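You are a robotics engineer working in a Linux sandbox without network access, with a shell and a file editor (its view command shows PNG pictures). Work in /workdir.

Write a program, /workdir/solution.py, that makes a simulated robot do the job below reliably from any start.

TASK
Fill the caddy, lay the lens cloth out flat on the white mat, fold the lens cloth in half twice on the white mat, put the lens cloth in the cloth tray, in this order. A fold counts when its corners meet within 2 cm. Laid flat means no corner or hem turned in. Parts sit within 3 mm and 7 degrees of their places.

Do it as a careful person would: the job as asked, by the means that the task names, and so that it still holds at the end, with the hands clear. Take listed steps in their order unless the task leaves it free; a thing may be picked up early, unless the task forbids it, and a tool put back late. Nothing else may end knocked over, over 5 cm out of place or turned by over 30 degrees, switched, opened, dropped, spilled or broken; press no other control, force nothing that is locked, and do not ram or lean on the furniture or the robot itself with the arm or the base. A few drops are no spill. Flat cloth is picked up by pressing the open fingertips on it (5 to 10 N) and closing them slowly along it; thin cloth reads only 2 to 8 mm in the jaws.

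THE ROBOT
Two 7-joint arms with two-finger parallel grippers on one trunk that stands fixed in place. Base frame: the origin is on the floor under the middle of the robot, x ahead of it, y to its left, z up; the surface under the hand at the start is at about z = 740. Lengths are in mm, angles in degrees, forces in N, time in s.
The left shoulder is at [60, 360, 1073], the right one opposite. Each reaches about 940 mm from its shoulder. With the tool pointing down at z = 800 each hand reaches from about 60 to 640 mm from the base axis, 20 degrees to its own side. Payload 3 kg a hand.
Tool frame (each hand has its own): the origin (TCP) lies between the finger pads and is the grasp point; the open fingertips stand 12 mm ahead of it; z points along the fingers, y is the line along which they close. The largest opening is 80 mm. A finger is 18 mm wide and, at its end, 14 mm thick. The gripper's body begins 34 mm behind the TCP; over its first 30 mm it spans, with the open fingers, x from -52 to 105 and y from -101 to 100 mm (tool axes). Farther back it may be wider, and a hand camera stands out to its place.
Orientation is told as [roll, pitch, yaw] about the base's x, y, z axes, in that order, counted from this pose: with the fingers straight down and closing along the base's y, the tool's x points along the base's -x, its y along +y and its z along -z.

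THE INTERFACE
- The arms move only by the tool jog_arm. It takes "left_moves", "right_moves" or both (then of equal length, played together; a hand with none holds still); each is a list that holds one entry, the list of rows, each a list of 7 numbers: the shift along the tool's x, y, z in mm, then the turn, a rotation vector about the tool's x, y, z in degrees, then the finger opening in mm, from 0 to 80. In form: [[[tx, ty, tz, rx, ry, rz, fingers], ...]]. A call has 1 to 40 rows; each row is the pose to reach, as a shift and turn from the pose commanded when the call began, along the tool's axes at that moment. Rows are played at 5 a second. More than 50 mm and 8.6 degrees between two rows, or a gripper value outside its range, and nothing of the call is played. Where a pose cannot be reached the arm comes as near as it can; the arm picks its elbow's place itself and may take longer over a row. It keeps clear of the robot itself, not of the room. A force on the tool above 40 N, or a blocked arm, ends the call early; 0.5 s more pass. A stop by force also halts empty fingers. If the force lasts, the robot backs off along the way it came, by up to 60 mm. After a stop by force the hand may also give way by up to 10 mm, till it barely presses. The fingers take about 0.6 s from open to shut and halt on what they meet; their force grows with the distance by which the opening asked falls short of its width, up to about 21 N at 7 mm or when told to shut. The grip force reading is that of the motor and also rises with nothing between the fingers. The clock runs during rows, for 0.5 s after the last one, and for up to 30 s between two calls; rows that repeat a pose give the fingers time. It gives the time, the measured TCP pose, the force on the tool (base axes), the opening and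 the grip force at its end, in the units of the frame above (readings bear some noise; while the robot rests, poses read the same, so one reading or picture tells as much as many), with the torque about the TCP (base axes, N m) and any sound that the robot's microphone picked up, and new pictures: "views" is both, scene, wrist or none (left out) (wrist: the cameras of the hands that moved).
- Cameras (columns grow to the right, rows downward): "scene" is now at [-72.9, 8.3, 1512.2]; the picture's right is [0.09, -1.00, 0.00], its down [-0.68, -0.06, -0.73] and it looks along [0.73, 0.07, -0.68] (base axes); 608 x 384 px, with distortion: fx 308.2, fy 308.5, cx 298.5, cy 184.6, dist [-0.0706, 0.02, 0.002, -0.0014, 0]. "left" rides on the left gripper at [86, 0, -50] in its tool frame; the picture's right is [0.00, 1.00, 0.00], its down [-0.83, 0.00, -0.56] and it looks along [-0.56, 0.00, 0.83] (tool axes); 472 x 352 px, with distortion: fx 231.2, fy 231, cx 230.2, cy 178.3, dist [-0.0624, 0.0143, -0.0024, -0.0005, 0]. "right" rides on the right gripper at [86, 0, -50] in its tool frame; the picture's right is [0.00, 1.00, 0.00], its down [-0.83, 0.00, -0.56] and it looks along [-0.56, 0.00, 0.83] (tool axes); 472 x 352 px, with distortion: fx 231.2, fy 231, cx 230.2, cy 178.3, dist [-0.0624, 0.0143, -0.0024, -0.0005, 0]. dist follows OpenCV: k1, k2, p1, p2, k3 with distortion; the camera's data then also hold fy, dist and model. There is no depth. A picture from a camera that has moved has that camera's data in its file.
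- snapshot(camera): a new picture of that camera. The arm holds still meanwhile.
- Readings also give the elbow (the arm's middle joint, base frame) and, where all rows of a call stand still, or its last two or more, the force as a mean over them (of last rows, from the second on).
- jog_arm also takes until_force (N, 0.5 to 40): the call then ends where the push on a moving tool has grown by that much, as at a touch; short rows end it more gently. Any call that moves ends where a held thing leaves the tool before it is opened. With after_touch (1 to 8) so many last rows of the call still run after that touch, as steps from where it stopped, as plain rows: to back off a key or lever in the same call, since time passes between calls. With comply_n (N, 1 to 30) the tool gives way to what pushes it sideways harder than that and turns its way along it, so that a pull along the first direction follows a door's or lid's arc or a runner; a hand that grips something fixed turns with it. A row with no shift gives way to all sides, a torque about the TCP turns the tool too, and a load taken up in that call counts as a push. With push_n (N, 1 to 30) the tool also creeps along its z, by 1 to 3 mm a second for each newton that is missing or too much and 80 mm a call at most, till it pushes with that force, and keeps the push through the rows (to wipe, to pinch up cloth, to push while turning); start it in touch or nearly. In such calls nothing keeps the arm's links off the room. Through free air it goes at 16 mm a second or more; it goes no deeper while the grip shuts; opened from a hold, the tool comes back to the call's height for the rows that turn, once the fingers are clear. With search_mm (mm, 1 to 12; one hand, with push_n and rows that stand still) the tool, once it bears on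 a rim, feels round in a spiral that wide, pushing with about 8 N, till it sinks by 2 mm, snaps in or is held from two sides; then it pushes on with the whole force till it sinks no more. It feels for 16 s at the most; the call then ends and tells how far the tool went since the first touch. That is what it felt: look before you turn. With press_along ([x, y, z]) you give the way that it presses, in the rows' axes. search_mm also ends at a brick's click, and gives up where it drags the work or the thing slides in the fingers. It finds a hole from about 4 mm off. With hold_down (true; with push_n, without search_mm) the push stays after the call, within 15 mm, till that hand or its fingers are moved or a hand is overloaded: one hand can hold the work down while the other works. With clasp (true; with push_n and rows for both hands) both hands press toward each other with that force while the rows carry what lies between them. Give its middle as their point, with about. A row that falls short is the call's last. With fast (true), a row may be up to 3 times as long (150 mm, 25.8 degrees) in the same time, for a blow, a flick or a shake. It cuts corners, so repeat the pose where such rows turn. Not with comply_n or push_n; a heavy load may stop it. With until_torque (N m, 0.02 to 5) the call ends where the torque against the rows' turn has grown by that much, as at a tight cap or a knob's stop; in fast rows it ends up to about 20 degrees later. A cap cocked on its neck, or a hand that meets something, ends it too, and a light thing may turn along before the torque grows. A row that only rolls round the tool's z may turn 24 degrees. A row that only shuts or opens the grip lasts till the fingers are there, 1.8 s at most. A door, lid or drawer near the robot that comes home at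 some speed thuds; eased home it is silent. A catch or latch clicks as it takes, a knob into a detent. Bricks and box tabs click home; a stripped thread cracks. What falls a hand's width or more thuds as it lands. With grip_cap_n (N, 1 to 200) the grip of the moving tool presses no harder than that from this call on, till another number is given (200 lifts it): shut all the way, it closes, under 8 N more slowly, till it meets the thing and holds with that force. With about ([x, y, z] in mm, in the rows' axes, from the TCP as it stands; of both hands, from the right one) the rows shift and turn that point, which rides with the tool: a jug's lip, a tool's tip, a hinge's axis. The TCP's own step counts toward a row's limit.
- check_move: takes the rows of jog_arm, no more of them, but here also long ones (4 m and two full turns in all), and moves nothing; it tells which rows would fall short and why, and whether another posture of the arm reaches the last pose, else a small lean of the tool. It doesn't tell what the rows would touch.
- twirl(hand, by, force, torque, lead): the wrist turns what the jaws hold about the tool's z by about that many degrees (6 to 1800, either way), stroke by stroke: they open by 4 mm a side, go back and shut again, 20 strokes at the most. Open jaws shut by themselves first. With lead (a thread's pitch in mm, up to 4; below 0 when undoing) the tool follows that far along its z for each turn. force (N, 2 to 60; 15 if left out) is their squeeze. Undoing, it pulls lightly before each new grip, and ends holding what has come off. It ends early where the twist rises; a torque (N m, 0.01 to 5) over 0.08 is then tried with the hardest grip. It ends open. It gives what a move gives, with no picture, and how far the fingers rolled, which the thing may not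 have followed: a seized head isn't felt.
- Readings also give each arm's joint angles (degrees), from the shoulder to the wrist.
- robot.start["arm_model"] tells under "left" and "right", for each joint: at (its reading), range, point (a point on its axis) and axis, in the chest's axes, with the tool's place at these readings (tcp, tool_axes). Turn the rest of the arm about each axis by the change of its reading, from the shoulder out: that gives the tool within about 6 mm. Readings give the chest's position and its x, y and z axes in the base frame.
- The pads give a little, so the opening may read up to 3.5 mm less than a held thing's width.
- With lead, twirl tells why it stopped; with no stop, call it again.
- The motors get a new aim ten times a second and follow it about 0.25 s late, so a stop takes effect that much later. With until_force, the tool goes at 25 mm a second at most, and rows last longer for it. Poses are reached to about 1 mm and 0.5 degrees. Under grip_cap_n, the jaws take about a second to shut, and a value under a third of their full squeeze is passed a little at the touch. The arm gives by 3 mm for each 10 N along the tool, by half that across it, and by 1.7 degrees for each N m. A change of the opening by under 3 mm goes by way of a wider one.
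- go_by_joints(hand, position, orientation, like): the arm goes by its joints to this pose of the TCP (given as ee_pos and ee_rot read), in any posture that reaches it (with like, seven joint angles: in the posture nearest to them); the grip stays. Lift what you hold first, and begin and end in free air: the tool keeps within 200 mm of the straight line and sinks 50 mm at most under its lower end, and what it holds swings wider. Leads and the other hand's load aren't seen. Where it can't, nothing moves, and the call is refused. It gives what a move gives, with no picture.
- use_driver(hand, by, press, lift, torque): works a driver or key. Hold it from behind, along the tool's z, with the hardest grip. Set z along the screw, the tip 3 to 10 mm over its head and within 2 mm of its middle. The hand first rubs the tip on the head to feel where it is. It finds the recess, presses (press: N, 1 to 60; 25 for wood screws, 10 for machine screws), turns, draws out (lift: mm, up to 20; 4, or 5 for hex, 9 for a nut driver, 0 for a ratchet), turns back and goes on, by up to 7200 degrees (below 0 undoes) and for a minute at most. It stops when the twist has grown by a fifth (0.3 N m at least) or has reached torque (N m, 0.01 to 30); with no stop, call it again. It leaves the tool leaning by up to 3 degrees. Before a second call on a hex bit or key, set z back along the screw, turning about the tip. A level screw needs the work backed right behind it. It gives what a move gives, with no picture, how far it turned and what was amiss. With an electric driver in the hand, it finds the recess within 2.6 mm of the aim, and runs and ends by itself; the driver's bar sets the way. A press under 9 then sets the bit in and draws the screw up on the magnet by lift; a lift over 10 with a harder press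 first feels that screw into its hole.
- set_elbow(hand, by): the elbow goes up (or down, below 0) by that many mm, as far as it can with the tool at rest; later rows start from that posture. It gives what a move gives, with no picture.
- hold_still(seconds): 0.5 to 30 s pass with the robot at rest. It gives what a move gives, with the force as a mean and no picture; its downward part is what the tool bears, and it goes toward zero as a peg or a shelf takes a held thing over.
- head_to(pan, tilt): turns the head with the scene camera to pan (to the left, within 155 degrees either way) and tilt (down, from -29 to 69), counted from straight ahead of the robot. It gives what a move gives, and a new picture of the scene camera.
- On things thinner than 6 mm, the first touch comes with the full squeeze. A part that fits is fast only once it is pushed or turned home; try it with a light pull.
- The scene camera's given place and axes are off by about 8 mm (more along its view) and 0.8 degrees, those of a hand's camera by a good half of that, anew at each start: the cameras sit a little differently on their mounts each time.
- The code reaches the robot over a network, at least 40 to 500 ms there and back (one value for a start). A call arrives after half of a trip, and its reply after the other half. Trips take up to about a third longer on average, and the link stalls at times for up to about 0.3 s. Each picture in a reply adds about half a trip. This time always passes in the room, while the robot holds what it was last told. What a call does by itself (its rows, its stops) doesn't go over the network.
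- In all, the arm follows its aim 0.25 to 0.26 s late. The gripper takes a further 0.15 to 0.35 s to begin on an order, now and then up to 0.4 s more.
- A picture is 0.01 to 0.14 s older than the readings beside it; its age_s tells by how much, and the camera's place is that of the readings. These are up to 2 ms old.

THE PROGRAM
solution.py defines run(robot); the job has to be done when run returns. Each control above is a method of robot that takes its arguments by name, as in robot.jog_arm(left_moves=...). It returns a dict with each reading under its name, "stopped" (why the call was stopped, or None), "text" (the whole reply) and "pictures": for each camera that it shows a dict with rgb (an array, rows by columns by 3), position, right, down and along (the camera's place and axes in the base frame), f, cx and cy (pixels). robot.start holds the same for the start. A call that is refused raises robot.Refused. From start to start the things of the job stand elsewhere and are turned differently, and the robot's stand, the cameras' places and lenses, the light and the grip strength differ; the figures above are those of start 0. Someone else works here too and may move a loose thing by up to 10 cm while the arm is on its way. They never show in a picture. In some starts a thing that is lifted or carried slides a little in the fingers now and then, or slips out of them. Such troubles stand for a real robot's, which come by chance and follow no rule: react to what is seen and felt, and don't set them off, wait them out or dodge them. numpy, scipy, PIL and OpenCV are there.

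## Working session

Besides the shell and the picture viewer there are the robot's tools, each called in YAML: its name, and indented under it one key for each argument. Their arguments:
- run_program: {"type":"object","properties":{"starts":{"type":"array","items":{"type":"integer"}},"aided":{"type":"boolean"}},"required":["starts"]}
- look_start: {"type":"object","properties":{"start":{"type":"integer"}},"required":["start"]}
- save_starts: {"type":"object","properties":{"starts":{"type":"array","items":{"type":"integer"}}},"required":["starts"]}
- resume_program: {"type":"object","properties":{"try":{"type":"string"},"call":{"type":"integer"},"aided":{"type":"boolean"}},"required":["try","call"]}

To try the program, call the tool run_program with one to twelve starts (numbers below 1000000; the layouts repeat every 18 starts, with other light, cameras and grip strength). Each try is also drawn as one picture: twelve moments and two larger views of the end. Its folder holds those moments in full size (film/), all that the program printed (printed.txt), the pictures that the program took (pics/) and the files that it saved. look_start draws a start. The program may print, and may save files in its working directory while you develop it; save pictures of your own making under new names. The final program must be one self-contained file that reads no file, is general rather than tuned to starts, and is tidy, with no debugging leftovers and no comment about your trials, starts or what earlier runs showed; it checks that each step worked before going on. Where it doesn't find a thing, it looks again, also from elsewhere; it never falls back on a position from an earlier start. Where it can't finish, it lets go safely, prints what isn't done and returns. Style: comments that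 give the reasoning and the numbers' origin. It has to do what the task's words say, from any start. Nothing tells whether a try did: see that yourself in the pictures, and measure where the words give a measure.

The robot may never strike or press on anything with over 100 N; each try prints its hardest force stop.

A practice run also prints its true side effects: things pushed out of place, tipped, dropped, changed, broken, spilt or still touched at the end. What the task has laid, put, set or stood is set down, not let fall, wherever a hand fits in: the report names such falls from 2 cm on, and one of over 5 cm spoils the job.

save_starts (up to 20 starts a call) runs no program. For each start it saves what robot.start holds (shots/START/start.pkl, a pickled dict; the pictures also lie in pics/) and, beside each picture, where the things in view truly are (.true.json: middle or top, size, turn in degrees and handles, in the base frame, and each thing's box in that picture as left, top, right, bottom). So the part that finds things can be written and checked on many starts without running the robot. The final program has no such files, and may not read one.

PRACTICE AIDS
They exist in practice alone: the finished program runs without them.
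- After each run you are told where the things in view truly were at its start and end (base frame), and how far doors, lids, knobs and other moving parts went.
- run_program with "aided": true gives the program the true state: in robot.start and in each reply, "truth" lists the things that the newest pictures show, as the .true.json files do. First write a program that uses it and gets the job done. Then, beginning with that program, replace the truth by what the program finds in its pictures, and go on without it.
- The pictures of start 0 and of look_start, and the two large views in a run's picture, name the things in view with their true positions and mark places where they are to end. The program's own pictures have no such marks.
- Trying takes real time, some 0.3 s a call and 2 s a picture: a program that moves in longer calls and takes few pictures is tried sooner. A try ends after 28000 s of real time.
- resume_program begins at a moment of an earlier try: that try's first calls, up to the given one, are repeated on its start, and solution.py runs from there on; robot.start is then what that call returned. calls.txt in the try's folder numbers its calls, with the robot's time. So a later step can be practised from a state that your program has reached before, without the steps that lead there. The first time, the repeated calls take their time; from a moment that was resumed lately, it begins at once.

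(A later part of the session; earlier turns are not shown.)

View /tmp/a.png

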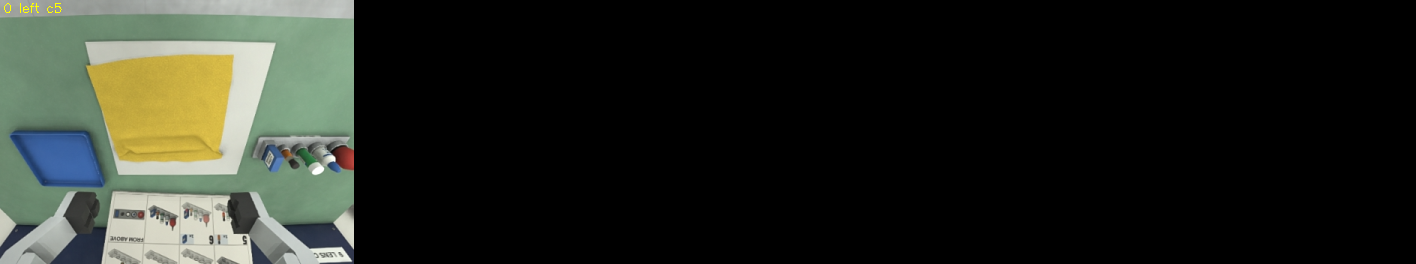

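```bash
cd /workdir; ls; wc -l src/* dev/*; cat src/00_head.py src/10_arms.py
```

```text
__pycache__
dev
pics
runs
shots
solution.py
src
start0
tmp
    42 src/00_head.py
   192 src/10_arms.py
   164 src/20_view.py
   134 src/30_mat.py
   289 src/40_parts.py
    65 src/50_bench.py
   470 src/60_caddy.py
    89 src/70_sheet.py
   207 src/80_cloth.py
    39 src/85_fold.py
    51 dev/cadlog.py
    33 dev/cl.py
    16 dev/dbg.py
    30 dev/e1.py
    28 dev/e2.py
     7 dev/e3.py
    10 dev/e4.py
    71 dev/explib.py
     3 dev/lg.sh
    17 dev/load.py
    39 dev/log.py
     2 dev/mk.sh
    15 dev/mont.py
     8 dev/r16.py
    13 dev/restore.py
    32 dev/shots.py
    16 dev/t_cal.py
    21 dev/t_cal2.py
    23 dev/t_col.py
    28 dev/t_geo.py
    33 dev/t_geo2.py
    28 dev/t_lie.py
    30 dev/t_parts.py
    21 dev/t_plan.py
    27 dev/t_slip.py
    14 dev/t_sw.py
    12 dev/tab.py
    29 dev/x1.py
    23 dev/x2.py
    18 dev/x3.py
     9 dev/x4.py
  2398 total
"""Fill the lens-cleaning caddy, lay the lens cloth flat on the mat, fold it twice and put it in its tray.

Lengths are in mm, angles in degrees, forces in N, places in the base frame.
"""
import itertools

import cv2
import numpy as np
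from scipy import ndimage
from scipy.optimize import least_squares, minimize
from scipy.spatial.distance import cdist
from scipy.spatial.transform import Rotation


class Trouble(Exception):
    """A step that cannot be finished."""


def unit(v):
    v = np.asarray(v, float)
    return v / max(np.linalg.norm(v), 1e-9)


def heading(degrees):
    return np.array([np.cos(np.radians(degrees)), np.sin(np.radians(degrees))])


def azimuth(v):
    return float(np.degrees(np.arctan2(v[1], v[0])))


def wrap(degrees, period=360.0):
    return (degrees + period / 2) % period - period / 2


def left_of(v):
    return np.array([-v[1], v[0]])


def dist(a, b):
    return float(np.linalg.norm(np.asarray(a, float) - np.asarray(b, float)))


# ---------------------------------------------------------------------------------------------- arms
#
# A pose is [x, y, z, yaw, lean_x, lean_y]: the tool points down, is turned by yaw about the vertical, and its
# fingers then swing toward the lean vector by that vector's length. The hand camera looks toward the azimuth
# "yaw" and the fingers close across it. Yaw is never wrapped, so straight lines between poses wind the wrist
# in a known way.

HANDS = ("left", "right")
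SIDE = {"left": 1.0, "right": -1.0}
OTHER = {"left": "right", "right": "left"}
SHOULDER = {h: np.array([60.0, 360.0 * SIDE[h], 1073.0]) for h in HANDS}
DOWN = np.diag([-1.0, 1.0, -1.0])
TIP = 12.0              # the fingertips stand this far ahead of the TCP
# Sections of a finger from its tip back: tool z, half its width, and how far its inner and outer faces lie outside
# the pad's plane. The tip's figures are the task's, the flare behind the pad was read from the hand cameras.
FINGER = ((12.0, 9.0, 0.0, 14.0), (-9.0, 9.0, 0.0, 16.0), (-34.0, 11.0, 6.0, 30.0))
PALM = ((-52.0, 105.0), (-101.0, 101.0), (-200.0, -34.0))      # the task's figures, taken on up to the wrist
# From the arm model: shoulder to wrist centre at full stretch, and the wrist centre's offsets from the TCP.
STRETCH, WRIST_BACK, WRIST_ASIDE = 719.0, 207.0, 88.0
# The last joint turns from -209 to 119, so yaw may differ this much from the arm's own azimuth (left arm;
# the right one is its mirror image). 20 degrees are kept in hand, since the elbow's place shifts the limit.
YAW_RANGE = (-189.0, 99.0)


def pose(xy, z, yaw=0.0, lean=(0.0, 0.0)):
    return np.array([xy[0], xy[1], z, yaw, lean[0], lean[1]], float)


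def shifted(p, x=0.0, y=0.0, z=0.0):
    return p + [x, y, z, 0, 0, 0]


def at_height(p, z):
    return shifted(p, z=z - p[2])


def swing(lean):
    return Rotation.from_rotvec([lean[1], -lean[0], 0.0], degrees=True).as_matrix()


def axes(p):
    """The tool's x, y and z as columns."""
    c, s = heading(p[3])
    return swing(p[4:]) @ np.array([[c, -s, 0], [s, c, 0], [0, 0, 1]]) @ DOWN


def pose_of(position, rotation, near_yaw):
    z = rotation[:, 2]
    lean = unit(z[:2]) * np.degrees(np.arccos(np.clip(-z[2], -1, 1)))
    yaw = azimuth((swing(lean).T @ rotation @ DOWN)[:, 0])
    return np.array([*position, near_yaw + wrap(yaw - near_yaw), *lean])


def tipped(p, pivot, toward, degrees):
    """The pose turned about a pivot, so that what stood upright leans that way."""
    turn = swing(-degrees * np.asarray(toward))
    return pose_of(pivot + turn @ (p[:3] - pivot), turn @ axes(p), p[3])


def outward(hand, xy):
    return unit(np.asarray(xy[:2]) - SHOULDER[hand][:2])


def spare_reach(hand, p):
    """How much farther the arm could stretch at this pose; below 0 it falls short."""
    z = axes(p)[:, 2]
    to_shoulder = SHOULDER[hand] - (p[:3] - WRIST_BACK * z)
    along = to_shoulder @ z
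    return STRETCH - np.hypot(along, np.linalg.norm(to_shoulder - along * z) - WRIST_ASIDE)


def yaw_room(hand, p):
    """Degrees left before the wrist's stop."""
    turn = SIDE[hand] * (p[3] - azimuth(outward(hand, p)))
    return min(turn - YAW_RANGE[0], YAW_RANGE[1] - turn)


def within_reach(hand, p, spare=15.0, most=70.0):
    """The pose, leaned outward just as far as the reach needs."""
    q = p.copy()
    while spare_reach(hand, q) < spare and np.linalg.norm(q[4:]) < most:
        q[4:] += outward(hand, q)
    return q


def hand_gap(p, opening, points):
    """The least room between the hand and these points; below 0 they would touch."""
    q = (points - p[:3]) @ axes(p)
    heights, half, inner, outer = np.array(FINGER[::-1]).T
    x, y, z = abs(q[:, 0]), abs(q[:, 1]) - opening / 2, q[:, 2]
    fingers = [x - np.interp(z, heights, half), np.interp(z, heights, inner) - y, y - np.interp(z, heights, outer),
               z - TIP]
    low, high = np.array(PALM).T
    return float(min(np.max(fingers, 0).min(), np.maximum(low - q, q - high).max(1).min()))


def palm_corners(p):
    return p[:3] + np.array(list(itertools.product(*PALM))) @ axes(p).T


def palm_height(p):
    return palm_corners(p)[:, 2].min()


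class Arms:
    """Moves the hands through poses and keeps the newest readings."""

    def __init__(self, robot):
        self.robot = robot
        self.reply = robot.start
        self.aim = {h: np.zeros(6) for h in HANDS}
        self.opening = {h: float(np.clip(robot.start[h + "_gripper_width"], 0, 80)) for h in HANDS}
        for hand in HANDS:
            self.aim[hand] = self.measured(hand)

    def measured(self, hand):
        rotation = Rotation.from_euler("xyz", self.reply[hand + "_ee_rot"], degrees=True).as_matrix() @ DOWN
        return pose_of(self.reply[hand + "_ee_pos"], rotation, self.aim[hand][3])

    def width(self, hand):
        return self.reply[hand + "_gripper_width"]

    def force(self, hand):
        return np.array(self.reply[hand + "_force"], float)

    def move(self, ways, step=45.0, turn=8.0, rest=0, **options):
        """ways: for each hand a list of poses, or of (pose, opening); both lists are played in step.

        step and turn are the most that a row may shift and turn, rest the number of rows that stand still at
        the end. Tells whether the way was played to its end.
        """
        rows = {h: [(self.aim[h], self.opening[h])] for h in ways}
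        for leg in zip(*ways.values()):
            goals = {h: w if isinstance(w, tuple) else (w, rows[h][-1][1]) for h, w in zip(ways, leg)}
            gaps = {h: goals[h][0] - rows[h][-1][0] for h in ways}
            count = max(max(np.linalg.norm(d[:3]) / step, (abs(d[3]) + np.linalg.norm(d[4:])) / turn, 1)
                        for d in gaps.values())
            count = int(np.ceil(count - 1e-6))
            for h in ways:
                start = rows[h][-1][0]
                rows[h] += [(start + gaps[h] * (i + 1) / count, goals[h][1]) for i in range(count)]
        return self.play({h: r[1:] + r[-1:] * rest for h, r in rows.items()}, **options)

    def play(self, rows, **options):
        """Plays (pose, opening) rows, in as many calls as it takes."""
        while any(rows.values()):
            moves = {h: self._relative(h, r[:40]) for h, r in rows.items()}
            count = min(len(m) for m in moves.values())
            self.reply = self.robot.jog_arm(**{h + "_moves": [m[:count]] for h, m in moves.items()}, **options)
            for h in rows:
                goal, self.opening[h] = rows[h][count - 1]
                self.aim[h] = goal.copy()
                # After a stop, a push or a pose out of reach the robot aims at where the tool has got to.
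                astray = dist(self.measured(h)[:3], goal[:3]) > 12
                if self.reply["stopped"] or "push_n" in options or astray:
                    self.aim[h] = self.measured(h)
            if self.reply["stopped"]:
                return False
            rows = {h: r[count:] for h, r in rows.items()}
        return True

    def _relative(self, hand, rows):
        """Rows in the tool's axes, as far as a rotation vector tells them without doubt (under a half turn)."""
        start, base, out = self.aim[hand], axes(self.aim[hand]), []
        for p, opening in rows:
            turn = Rotation.from_matrix(base.T @ axes(p)).as_rotvec(degrees=True)
            if np.linalg.norm(turn) > 165:
                break
            out.append([float(v) for v in (*(base.T @ (p[:3] - start[:3])), *turn, np.clip(opening, 0, 80))])
        return out

    def go(self, hand, *way, **options):
        return self.move({hand: list(way)}, **options)

    def trim(self, hand, goal):
        """Takes out what is left between the resting tool and the goal."""
        for _ in range(2):
            now = self.measured(hand)
            if dist(now[:3], goal[:3]) < 0.4 and dist(now[3:], goal[3:]) < 0.4:
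                break
            self.aim[hand] = now
            self.go(hand, goal, rest=2)
        self.aim[hand] = goal.copy()

    def grip(self, openings, rows=3, **options):
        """Sets the fingers of one hand or of both, with the tool standing still."""
        return self.play({h: [(self.aim[h], w)] * rows for h, w in openings.items()}, **options)

    def wait(self, seconds):
        self.reply = self.robot.hold_still(seconds=seconds)
```

```bash
cd /workdir; cat src/70_sheet.py src/80_cloth.py
```

```text
# ------------------------------------------------------------------------------------ seeing the cloth

CLOTH_SIDE = 280.0      # as measured on the cloth lying flat
CLOTH_TOP = MAT_TOP + 2.0


class Shape:
    """The cloth's outline on the table: what all the pictures that show a place agree to be yellow."""

    def __init__(self, views, z=CLOTH_TOP):
        self.grid = Grid((400, -800), (1080, 800), 2.0)
        yellow, self.shown = np.ones(self.grid.xy.shape[:2]), np.zeros(self.grid.xy.shape[:2], bool)
        for view in views:
            pixels = view.pixels(lifted(self.grid.xy, z))
            shown = sample(view.mask("clear"), pixels) > 0.99
            yellow[shown] = np.minimum(yellow, sample(view.mask("yellow"), pixels))[shown]
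            self.shown |= shown
        mask = ndimage.binary_opening(ndimage.gaussian_filter(yellow * self.shown, 0.7) > 0.5)
        labels, count = ndimage.label(mask)
        self.mask = ndimage.binary_fill_holes(labels == 1 + np.argmax(np.bincount(labels.ravel(), minlength=2)[1:]))
        self.points = self.grid.xy[self.mask]
        self.area = len(self.points) * self.grid.cell ** 2
        self.depth = ndimage.distance_transform_edt(self.mask) * self.grid.cell
        rings, _ = cv2.findContours(self.mask.astype(np.uint8), cv2.RETR_EXTERNAL, cv2.CHAIN_APPROX_NONE)
        self.rim = self.grid.place(rings[0][:, 0, ::-1]) if rings else np.zeros((0, 2))

    def corners(self):
        """The outline's sharp points: their places, the ways into the cloth from them and their angles."""
        radius = 40.0
        disc = spread((radius, 2), (radius, 2))
        disc = disc[np.linalg.norm(disc, axis=1) <= radius]
        filled = self.grid.value(self.mask, self.rim[:, None] + disc)
        angles = 360 * filled.mean(1)
        sharpest = ndimage.minimum_filter1d(angles, 25, mode="wrap")
        found = []
        for i in np.flatnonzero((angles == sharpest) & (angles < 150)):
            if all(dist(self.rim[i], other[0]) > 20 for other in found):
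                found.append((self.rim[i], unit(filled[i] @ disc), angles[i]))
        return found

    def hems(self):
        """Pairs of square corners with a whole side of the cloth between them, best first: the left corner, the
        right one and the way into the cloth."""
        found = []
        for (a, into_a, angle_a), (b, into_b, angle_b) in itertools.combinations(self.corners(), 2):
            along = unit(b - a)
            inward = left_of(along) * np.sign(left_of(along) @ (into_a + into_b))
            skew = max(abs(wrap(azimuth(into) - azimuth(inward + way))) for into, way in ((into_a, along), (into_b, -along)))
            outside = np.max((a - self.rim) @ inward)
            # In turn: the side's length, the corners' angles, their directions, and cloth beyond the hem.
            flaws = np.array([abs(dist(a, b) - CLOTH_SIDE) / 35, max(abs(angle_a - 98), abs(angle_b - 98)) / 30,
                              skew / 28, outside / 25])
            if flaws.max() < 1:
                found.append((flaws.sum(), *((a, b) if a[1] > b[1] else (b, a)), inward))
        return [f[1:] for f in sorted(found, key=lambda f: f[0])]

    def box(self):
        """The smallest rectangle round the outline: its middle, the turn of its sides, and its size along them."""
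        turn = wrap(cv2.minAreaRect(self.rim.astype(np.float32))[2], 90)
        local = turned(self.rim, -turn)
        return turned((local.min(0) + local.max(0)) / 2, turn), turn, np.ptp(local, axis=0) + self.grid.cell


def hanging_tip(views, top):
    """The lowest point of the cloth that hangs from top, and the cloth's middle 20 above that; None if there is none.

    Space that any picture shows to be free of yellow is carved away. What stays is close to the cloth round its
    lowest point, if one camera is about level with that.
    """
    cell = 3.0
    space = top[:3] + spread((150, cell), (150, cell))[:, None] @ np.eye(3)[:2] + np.outer(
        np.arange(-60, TABLE - top[2], -cell), [0, 0, 1])
    kept, shown = np.ones(space.shape[:2], bool), np.zeros(space.shape[:2])
    for view in views:
        pixels = view.pixels(space[kept])
        clear = sample(view.mask("clear"), pixels) > 0.99
        shown[kept] += clear
        kept[kept] = ~clear | (sample(ndimage.maximum_filter(view.mask("yellow"), 3), pixels) > 0.3)
    side = int(np.sqrt(len(space)))
    labels, count = ndimage.label((kept & (shown >= 2)).reshape(side, side, -1), np.ones((3, 3, 3)))
    sizes = np.bincount(labels.ravel(), minlength=2)[1:]
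    if sizes.max() < 100:
        return None
    cloth = space[labels.reshape(kept.shape) == 1 + sizes.argmax()]
    low = np.sort(cloth[:, 2])[3]
    tip = cloth[cloth[:, 2] <= low + cell].mean(0)
    slice_ = cloth[(abs(cloth[:, 2] - low - 20) < 7) & (np.linalg.norm(cloth - tip, axis=1) < 45)]
    return tip, slice_.mean(0) if len(slice_) else tip

# --------------------------------------------------------------------------------- handling the cloth

class Mishap(Exception):
    """A try that has come to nothing. The cloth is put down and taken as it then lies."""


class Handling:
    """The moves that all work on the cloth is made of."""

    TOUCH = CLOTH_TOP + TIP     # the TCP's height when the fingertips rest on the cloth
    BITE = 48.0                 # the opening for a pinch; under 44 the cloth does not rise between the fingers
    INSET = (42.0, 18.0)        # a pinch this far from two hems has both fingertips wholly on the cloth
    DRAW = 36.0                 # how far the hand moves on while it undoes a pinch

    def __init__(self, bench):
        self.bench, self.arms, self.mat = bench, bench.arms, bench.mat
        self.holding = set()

    def carry(self, ways, **options):
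        """Plays a move that has to run to its end, with the cloth still in the hands that hold it."""
        done = self.arms.move(ways, **options)
        self.check(done)

    def check(self, done=True):
        # Shut jaws read up to 1, one layer of cloth 1.5 or more.
        empty = {h for h in self.holding if self.arms.width(h) < 1.2}
        self.holding -= empty
        if empty or not done:
            raise Mishap("the cloth is not in the fingers" if empty else self.arms.reply["stopped"])

    def facing(self, middle, gap, z, tilt=0.0):
        """Poses gap apart across the table, with each camera on the outside, where there is room for it."""
        return {h: within_reach(h, pose(middle + np.array([0, SIDE[h] * gap / 2]), z, -90 * SIDE[h], (0, -tilt * SIDE[h])))
                for h in HANDS}

    def together(self, *stations, **options):
        self.carry({h: [s[h] for s in stations] for h in stations[0]}, **options)

    def pinch(self, takes, opening=BITE, force=7.5):
        """Presses the open fingertips on the cloth and closes them slowly along it."""
        self.together({h: (at_height(p, 860), opening) for h, p in takes.items()},
                      {h: shifted(p, z=8) for h, p in takes.items()}, step=40)
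        openings = [opening] * 6 + list(np.arange(opening - 4, 0, -4)) + [0, 0, 0]
        done = self.arms.play({h: [(self.arms.aim[h], w) for w in openings] for h in takes}, push_n=force)
        self.holding |= set(takes)
        self.check(done)

    def release(self, hands, opening=BITE, rise=110.0):
        self.holding -= set(hands)
        self.arms.grip({h: opening for h in hands}, rows=2)
        self.arms.move({h: [shifted(self.arms.aim[h], z=rise)] for h in hands}, step=30)

    def smooth_out(self, hands, outward_way, opening=BITE + 8, force=4.0):
        """Undoes a pinch on the mat. The hand moves on as it opens, so the inner fingertip keeps the cloth taut
        while the outer one draws the pleat out."""
        arms = self.arms
        self.holding -= set(hands)
        starts = {h: at_height(arms.aim[h], self.TOUCH + 4) for h in hands}
        arms.move({h: [starts[h]] for h in hands}, step=10)
        shares = [0, 0, 0, *np.linspace(0, 1, 12)[1:], 1]
        arms.play({h: [(shifted(starts[h], *(share * self.DRAW * outward_way)), share * opening) for share in shares]
                   for h in hands}, push_n=force)
        arms.move({h: [shifted(arms.aim[h], z=110)] for h in hands}, step=30)

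    def stretch(self, most):
        """Draws the hands apart till the cloth between them is taut, and gives their distance then."""
        left, right = (self.arms.aim[h] for h in HANDS)
        step = unit(left[:3] - right[:3]) * (most - dist(left[:3], right[:3])) / 2
        taut = not self.arms.move({"left": [shifted(left, *step)], "right": [shifted(right, *-step)]},
                                  step=2.5, until_force=2.5)
        self.check()
        return dist(*(self.arms.aim[h][:3] for h in HANDS)) if taut else np.inf

    def lay_toward(self, gap, depth, end):
        """Lays the hanging cloth down while drawing it toward the robot. Its lower edge has to meet the mat at a
        flat angle, or it would be rolled under."""
        stations = [(depth + 50, depth + 40), (depth + 50, depth + 8), (depth - 10, depth - 25), (25, 45), (0, 24)]
        self.together(*[self.facing(end + [x, 0], gap, MAT_TOP + z, 8) for x, z in stations], step=30, rest=1)

    def view_from_above(self, hand, xy, yaw=0.0):
        """The camera stands 340 over the table, and 300 either way round xy shows clear of the fingers."""
        spot = within_reach(hand, pose(xy - 90 * heading(yaw), 1030, yaw))
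        ways = {hand: [at_height(self.arms.aim[hand], max(self.arms.aim[hand][2], 900)), (spot, 80)]}
        if not self.holding:
            other = OTHER[hand]
            ways[other] = [at_height(self.arms.aim[other], max(self.arms.aim[other][2], 900)),
                           (pose((480, xy[1] + 380 * SIDE[other]), 1030, -20 * SIDE[other]), 80)]
        self.carry(ways, rest=2)
        return self.bench.look(hand)

    def see(self, xy):
        hand = "right" if xy[1] < 0 else "left"
        return Shape([self.view_from_above(hand, xy)])


class Spreading(Handling):
    """Lays the cloth out flat.

    The lowest point of a hanging cloth is a corner, and the lowest point under that one is the opposite corner. Held
    by both, the cloth is laid down as a triangle, whose tip is a neighbour of either. Hung from two neighbours it
    opens out. A corner taken in the air may be twisted, so the cloth is laid once more by the two free ones.
    """

    def __init__(self, bench):
        super().__init__(bench)
        # Between the shoulders, but over the mat's side of the tray and the caddy, should the cloth slip.
        self.spot = np.array([self.mat.middle[0] - 60, np.clip(0, self.mat.middle[1] - 130, self.mat.middle[1] + 50)])
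        # On the mat with 5 and 8 to spare, as near to both arms as can be.
        room = (self.mat.side - CLOTH_SIDE) / 2
        self.place = self.mat.middle + [5 - room, np.clip(-self.mat.middle[1], 8 - room, room - 8)]

    def gather(self, shape):
        """Takes hold of the cloth where it is broadest, away from the table's edge. Gives the hand."""
        x = shape.grid.xy[..., 0]
        _, xy = shape.grid.peak((np.minimum(shape.depth, 40) + x / 50) * (shape.depth > 0))
        hand = "right" if xy[1] < 60 else "left"
        self.pinch({hand: within_reach(hand, pose(xy, self.TOUCH + 4, -90 * SIDE[hand]))}, opening=72, force=5)
        self.carry({hand: [shifted(self.arms.aim[hand], z=80)]}, step=15)
        return hand

    def take_lowest(self, holder):
        """The other hand takes the lowest point from the side; both end level with each other."""
        arms, hand = self.arms, OTHER[holder]
        top = within_reach(holder, pose(self.spot, 1200, -90 * SIDE[holder]))
        yaw = azimuth(outward(hand, self.spot)) - 25 * SIDE[hand]

        def aside(point, back, across=0.0):
            # Leaning by 60 the camera looks level, and the palm passes the cloth above the tip.
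            return pose(point[:2] - back * heading(yaw) + across * SIDE[hand] * heading(yaw + 90), point[2], yaw,
                        60 * heading(yaw))

        middle = lifted(self.spot, 980)
        self.carry({holder: [at_height(arms.aim[holder], 1170), top],
                    hand: [(at_height(arms.aim[hand], max(arms.aim[hand][2], 1000)), 80), aside(middle, 190, 130)]}, rest=4)
        views = [self.bench.look(hand)]
        self.carry({hand: [aside(middle, 200, -30)]}, rest=2)
        for last in (False, True):
            views.append(self.bench.look(hand))
            found = hanging_tip(views, top)
            if found is None or found[0][2] < 815:
                raise Mishap("the hanging cloth's tip was not seen")
            grip = found[1]
            if not last:
                self.carry({hand: [aside(grip + [0, 0, 25], 130)]}, rest=2)
        self.carry({hand: [aside(grip, 70), aside(grip, -2)]}, step=25, rest=1)
        arms.grip({hand: 0}, rows=2)
        self.holding.add(hand)
        self.check()
        # On an arc, so that the hands keep their distance.
        gap = np.clip(dist(top[:3], grip) - 25, 170, 320)
        ends = self.facing(self.spot, gap, 1120, 10)
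        vias = {h: (arms.aim[h] + ends[h]) / 2 for h in HANDS}
        between = vias[hand][:3] - vias[holder][:3]
        wider = unit(between) * (gap - np.linalg.norm(between)) / 2
        self.together({hand: shifted(vias[hand], *wider), holder: shifted(vias[holder], *-wider)}, ends, step=35)

    def drop_end(self, hand):
        self.holding.discard(hand)
        self.arms.grip({hand: 80}, rows=2)
        self.carry({hand: [shifted(self.arms.aim[hand], y=110 * SIDE[hand], z=20)]})

    def hold_diagonal(self, holder):
        """Gives the distance between the grips."""
        self.take_lowest(holder)
        for _ in range(3):
            self.drop_end(holder)
            holder = OTHER[holder]
            self.take_lowest(holder)
            gap = self.stretch(410)
            if 335 < gap < np.inf:
                return gap
        raise Mishap("no two opposite corners were found")

    def hold_neighbours(self, gap):
        """From the diagonal hold: lays the triangle, and the right hand changes over to the upper layer's tip."""
        middle = np.array([self.mat.middle[0] - 180, self.place[1] - 10])
        self.lay_toward(gap - 6, 205, middle)
        self.release(["right"])
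        shape = Shape([self.view_from_above("right", middle + [90, -20], 80)])
        if shape.area < 0.3 * CLOTH_SIDE ** 2:
            raise Mishap("the cloth does not lie as a triangle")
        tip = shape.rim[shape.rim[:, 0] > shape.rim[:, 0].max() - 5].mean(0)
        to_left, to_right = (unit(middle + [0, SIDE[h] * gap / 2] - tip) for h in HANDS)
        take = pose(tip + 50 * to_right + 30 * to_left, self.TOUCH, azimuth(to_left))
        self.pinch({"right": within_reach("right", take)})
        self.together(self.facing(middle + [80, 40], 200, 900, 10), self.facing(middle + [130, 0], 200, 1110, 10), step=30)
        gap = self.stretch(300)
        if gap == np.inf:
            raise Mishap("the hands do not hold one hem")
        return gap

    def take_hem(self, left, right, inward):
        """Pinches the two corners of a hem and lifts the cloth clear. Gives the distance between the grips."""
        along = unit(right - left)
        takes = {h: pose(corner + self.INSET[0] * inward + self.INSET[1] * SIDE[h] * along, self.TOUCH,
                         -90 * SIDE[h] + wrap(azimuth(along) + 90)) for h, corner in zip(HANDS, (left, right))}
        self.pinch({h: within_reach(h, p, 8) for h, p in takes.items()})
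        gap = dist(*(p[:2] for p in takes.values()))
        self.together({h: shifted(self.arms.aim[h], *(40 * inward), 80) for h in HANDS}, step=20)
        self.together(self.facing(self.place - [40, 0], gap, 1060), step=35, rest=2)
        return gap

    def lay_away(self, gap):
        depth, end = CLOTH_SIDE - self.INSET[0], self.place + [CLOTH_SIDE / 2 - self.INSET[0], 0]
        stations = [(depth + 45, depth + 40), (depth + 45, depth + 8), (depth - 15, depth - 25), (15, 60), (0, 45), (0, 22)]
        self.together(*[self.facing(end - [x, 0], gap, MAT_TOP + z) for x, z in stations], step=25, rest=1)
```

```bash
cd /workdir; cat src/85_fold.py src/50_bench.py; cat dev/mk.sh dev/cl.py dev/x3.py dev/x4.py dev/restore.py dev/lg.sh dev/log.py dev/dbg.py
```

```text
class Folding(Handling):
    """Folds the flat cloth twice and puts it in the tray."""

    def fold_first(self, shape):
        """Lifts the cloth by its middle line, so that the halves hang side by side, and lays them down together."""
        middle, turn, size = shape.box()
        gap = size[1] - 2 * self.INSET[1]
        self.pinch({h: within_reach(h, pose(middle + SIDE[h] * gap / 2 * heading(turn + 90), self.TOUCH,
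                                            turn - 90 * SIDE[h]), 8) for h in HANDS})
        self.together({h: shifted(self.arms.aim[h], z=170) for h in HANDS}, step=25)
        self.lay_toward(gap, 130, np.array([self.mat.middle[0] - 135, middle[1]]))
        self.release(HANDS, 40)

    def scoop(self, hand, edge, inward, opening=60.0):
        """Takes all layers at an edge: one fingertip slides on the mat, the other presses on the cloth."""
        take = pose(edge + (opening / 2 - 8) * inward, self.TOUCH, wrap(azimuth(inward) + 90, 180), 4 * inward)
        self.pinch({hand: within_reach(hand, take, 8)}, opening, 5.5)

    def fold_second(self, shape):
        middle, turn, size = shape.box()
        hand = "left" if self.mat.middle[1] > 0 else "right"
        out = SIDE[hand] * heading(turn + 90)
        self.scoop(hand, middle + size[1] / 2 * out, -out)
        out, end = np.array([0, SIDE[hand]]), self.mat.middle + [-70, 25 * SIDE[hand]]

        def at(along, z):
            return within_reach(hand, pose(end + along * out, MAT_TOP + z))

        self.carry({hand: [shifted(self.arms.aim[hand], *(-30 * out), 100), at(50, 290)]}, step=25, rest=2)
        self.bench.look("scene")
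        self.carry({hand: [at(50, 252), at(-10, 220), at(-150, 105)]}, step=20, rest=1)
        self.bench.look(hand)
        self.carry({hand: [at(-110, 95)]}, step=20, rest=1)
        self.bench.look(hand)
        self.carry({hand: [at(-75, 60), at(-62, 30)]}, step=15, rest=1)
        self.bench.look(hand)
        self.smooth_out([hand], out)

# ------------------------------------------------------------------------------------------ the bench

class Bench:
    """What all steps share: the arms, the cameras, the mat and the tray."""

    def __init__(self, robot):
        self.robot, self.arms = robot, Arms(robot)
        self.mounts = {name: np.zeros(6) for name in (*HANDS, "scene")}
        self.whites = {name: np.full(3, 200.0) for name in self.mounts}
        self.mat, self.tray, self.first_views = None, None, []

    def look(self, name):
        picture = self.robot.snapshot(camera=name)["pictures"][name]
        hand = (self.arms.measured(name), self.arms.width(name)) if name in HANDS else ()
        return View(name, picture, self.mounts, self.whites, *hand)

    def rest_pose(self, hand):
        """Beside the table's front corner, where the arm hides nothing from the head."""
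        return pose((400, 650 * SIDE[hand]), 1050)

    def park(self, *hands):
        self.arms.move({h: [at_height(self.arms.aim[h], max(self.arms.aim[h][2], 950)), self.rest_pose(h)]
                        for h in hands})

    def ground(self, xy):
        return MAT_TOP if self.mat.beyond(xy) < 0 else TABLE

    def survey(self):
        """Finds the mat, and learns from it where the cameras truly sit and how they show white."""
        self.arms.move({h: [(self.rest_pose(h), 80)] for h in HANDS})
        for head in (None, (0, 43), (30, 43), (-30, 43)):
            if head:
                self.robot.head_to(pan=head[0], tilt=head[1])
            scene = self.look("scene")
            from_head = find_mat([scene])
            if from_head is None:
                continue
            views = [scene] + self.mat_views(from_head)
            from_hands = find_mat(views[1:])
            if from_hands is not None:
                for name in self.whites:
                    self.whites[name] = mat_white([v for v in views if v.name == name], from_hands)
                self.mat = calibrate(views, {"scene": from_head, "left": from_hands, "right": from_hands})
                self.tray = find_tray(views)
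                if self.mat is not None and self.tray is not None:
                    self.first_views = views
                    return
            self.park(*HANDS)
        raise Trouble("the white mat and the tray were not found")

    def mat_views(self, mat):
        """Each hand looks at the mat from its side and from the front; the left, which needs the finest aim for
        the caddy, looks across it the other way too."""
        def over(hand, ahead, aside, z, yaw):
            return within_reach(hand, pose(mat.middle + [ahead, aside * SIDE[hand]], z, yaw * SIDE[hand]))

        views = []
        for place in ((-80, 190, 970, -90), (-140, 220, 1000, 0)):
            self.arms.move({h: [over(h, *place)] for h in HANDS}, rest=4)
            views += [self.look(h) for h in HANDS]
        across = over("left", -50, 40, 960, 75 + azimuth(outward("left", mat.middle)))
        self.arms.move({"left": [across], "right": [self.rest_pose("right")]}, rest=4)
        return views + [self.look("left")]

#!/bin/bash
cd /workdir; cat $(ls src/*.py | grep -v 99_) dev/dbg.py dev/log.py "$@" > solution.py; python3 -c "import py_compile;py_compile.compile('solution.py',doraise=True)" && python3 -m pyflakes solution.py 2>/dev/null | head

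# ---- cloth experiment helpers
def tc(v):
    t=truth_of({'truth':v.truth},'lens cloth')
    return t and f"own {[[int(x) for x in c] for c in t['own_corners']]} top {t['top_z']} open {t['lies_open']}"
_lk3=Bench.look
def _lk4(self,name):
    v=_lk3(self,name)
    if getattr(self,'cloth_log',0): log(f'[{_CLOCK[0]:.0f}s c{_CLOCK[1]}] shot {v.shot} {name}',tc(v))
    return v
Bench.look=_lk4
_ht=hanging_tip
def hanging_tip(views,top):
    r=_ht(views,top); log('  tip',fmt(r)); return r
_ca=Handling.carry
def _ca2(self,ways,**k):
    _ca(self,ways,**k)
    for h,w in ways.items():
        g=w[-1][0] if isinstance(w[-1],tuple) else w[-1]; e=self.arms.measured(h)-g
        if np.abs(e).max()>6 and 'push_n' not in k: log(f'   c{_CLOCK[1]} off',h,fmt(g),fmt(e),self.arms.reply[h+'_joint angles'])
Handling.carry=_ca2
_pi=Handling.pinch
def _pi2(self,takes,*a,**k):
    try: _pi(self,takes,*a,**k)
    finally: log(f'[{_CLOCK[0]:.0f}s c{_CLOCK[1]}] pinch',*[f'{h[0]} {fmt(self.arms.measured(h))} w{self.arms.width(h)} F{self.arms.reply[h+"_force"][2]}' for h in takes])
Handling.pinch=_pi2
trace(Handling,'stretch')
def begin(robot):
    if 'left_ee_pos' not in robot.start: robot.start=robot.hold_still(seconds=.5)
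    return Bench(Spy(robot))
def desc(s):
    mid,turn,size=s.box()
    log('  shape area',fmt(s.area/280**2),'box',fmt(mid),fmt(turn),fmt(size),'corners',[(c[0].astype(int).tolist(),int(c[2])) for c in s.corners()],'hems',len(s.hems()))
def run(robot):
    b=begin(robot); A=b.arms
    try:
        b.survey(); Filling(b).run(); log('filled',_CLOCK); b.cloth_log=1
        c=Spreading(b); xy=Shape(b.first_views).points.mean(0)
        for t in range(3):
            s=c.see(xy); xy=s.points.mean(0)
            try: h=c.gather(s); break
            except Mishap as e: log('mishap',e); A.move({k:[(at_height(A.aim[k],1000),80)] for k in HANDS})
        gap=c.hold_diagonal(h); gap=c.hold_neighbours(gap); b.look('scene')
        c.lay_toward(gap-4,255,np.array([545,c.place[1]])); c.release(HANDS)
        s=c.see(c.place); desc(s)
        far=[h for h in s.hems() if h[2][0]<-0.5]
        if not far: raise Mishap('no far hem')
        gap=c.take_hem(*far[0]); b.look('scene'); c.lay_away(gap); log('laid',_CLOCK); c.release(HANDS)
        s=c.see(c.place); desc(s); print('laid')
    except (Trouble,Mishap) as e: print('TROUBLE',e)
    finally: save_all(b); print(round(time.time()-_T0))
def run(robot):
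    b=begin(robot); A=b.arms; restore(b)
    try:
        c=Spreading(b); c.holding=set(HANDS); f=Folding(b)
        c.smooth_out(HANDS,np.array([1.,0])); s=c.see(c.place); desc(s); log('flat',_CLOCK)
        f.fold_first(s); s=c.see(c.place-[50,0]); desc(s); log('fold1',_CLOCK)
        f.fold_second(s); s=c.see(c.place-[50,0]); desc(s); log('fold2',_CLOCK)
    except (Trouble,Mishap) as e: print('TROUBLE',e)
    finally: save_all(b); print(round(time.time()-_T0))
import sys,pickle,numpy as np
sys.path.insert(0,'/workdir/dev')
from shots import *
run=sys.argv[1]; d=pickle.load(open(f'/workdir/runs/{run}/all.pkl','rb')); vs,mat=load(run); t=L.find_tray(vs[:6])
r=lambda a:[round(float(x),3) for x in a]
print(f'''
def restore(b,yaws=None):
    b.mounts.update({{k:np.array(v) for k,v in { {k:r(v) for k,v in d['mounts'].items()} }.items()}})
    b.whites.update({{k:np.array(v) for k,v in { {k:r(v) for k,v in d['whites'].items()} }.items()}})
    b.mat=Square({r(mat.middle)},{mat.turn},{mat.side}); b.tray=Square({r(t.middle)},{t.turn},190); b.cloth_log=1
    for h in HANDS:
        if b.arms.width(h)<14: b.arms.opening[h]=0
''')
#!/bin/bash
# compact cloth log of a run
f=/workdir/runs/$1/log.txt; if grep -q '^filled' $f; then sed -n '/^filled/,$p' $f; else cat $f; fi | sed 's/\[[0-9]*s c\([0-9]*\)\] /c\1 /; s/, /,/g' | grep -v "${2:-XXXX}" | cut -c1-175

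_LOG=open('log.txt','w')
def log(*a):
    print(*a,file=_LOG); _LOG.flush()
def fmt(v):
    if isinstance(v,np.ndarray): return str(np.round(v,1).tolist()) if v.size<=12 else f'<{v.shape}>'
    if isinstance(v,(float,np.floating)): return f'{v:.2f}'
    if isinstance(v,(list,tuple)): return '('+', '.join(fmt(x) for x in v[:8])+')'
    if isinstance(v,dict): return '{'+', '.join(f'{k}:{fmt(x)}' for k,x in v.items())+'}'
    if hasattr(v,'name'): return str(v.name)
    return str(v)[:60]
_CLOCK=[0,0]
def trace(cls,*names):
    for n in names:
        def mk(f,n=n):
            def g(self,*a,**k):
                r=f(self,*a,**k); log(f'[{_CLOCK[0]:.0f}s c{_CLOCK[1]}] {n}{fmt(a)} -> {fmt(r)}'); return r
            return g
        setattr(cls,n,mk(getattr(cls,n)))
class Spy:
    def __init__(s,r): s._r=r; s.start=r.start; s.Refused=r.Refused; s.last=None
    def __getattr__(s,n):
        f=getattr(s._r,n)
        def g(**k):
            r=f(**k); _CLOCK[1]+=1; s.last=r
            if isinstance(r,dict) and 'clock' in r:
                _CLOCK[0]=r['clock']
                if r.get('stopped') and 'as much as was asked' not in str(r['stopped']) : log(f'[{r["clock"]:.0f}s c{_CLOCK[1]}] !! {n} stopped: {r["stopped"]}')
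                if r.get('sound'): log('   sound',r['sound'])
            return r
        return g
_look=Bench.look; _SHOTS=[]
def _look2(self,name):
    v=_look(self,name); r=self.robot.last
    _SHOTS.append(dict(name=name,pic=r['pictures'][name],tool=v.tool,opening=v.opening,truth=r.get('truth'),clock=_CLOCK[0],call=_CLOCK[1]))
    v.shot=len(_SHOTS)-1; v.truth=r.get('truth'); return v
Bench.look=_look2
def save_all(bench):
    keep(dict(shots=_SHOTS,mounts=bench.mounts,whites=bench.whites,mat=bench.mat and (bench.mat.middle,bench.mat.turn,bench.mat.side)),'all')

# ---- development aids (never part of the final program)
import pickle, time
_T0=time.time()
def truth_of(r,name):
    for t in r.get('truth',[]) or []:
        if t['name']==name: return t
def keep(obj,name):
    pickle.dump(obj,open(name+'.pkl','wb'))
def say(arms,tag,hands=HANDS):
    r=arms.reply
    print(f"[{r['clock']:.0f}s] {tag} "+' | '.join(f"{h[0]} {np.round(arms.measured(h),1).tolist()} w{arms.width(h)} F{r[h+'_force']}" for h in hands)+(f" STOP {r['stopped']}" if r['stopped'] else ''))
def tcloth(r,tag=''):
    t=truth_of(r,'lens cloth')
    if t: print('   CLOTH',tag,[[int(v) for v in c] for c in t['own_corners']],'top',t['top_z'],'open',t['lies_open'])
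    return t
```

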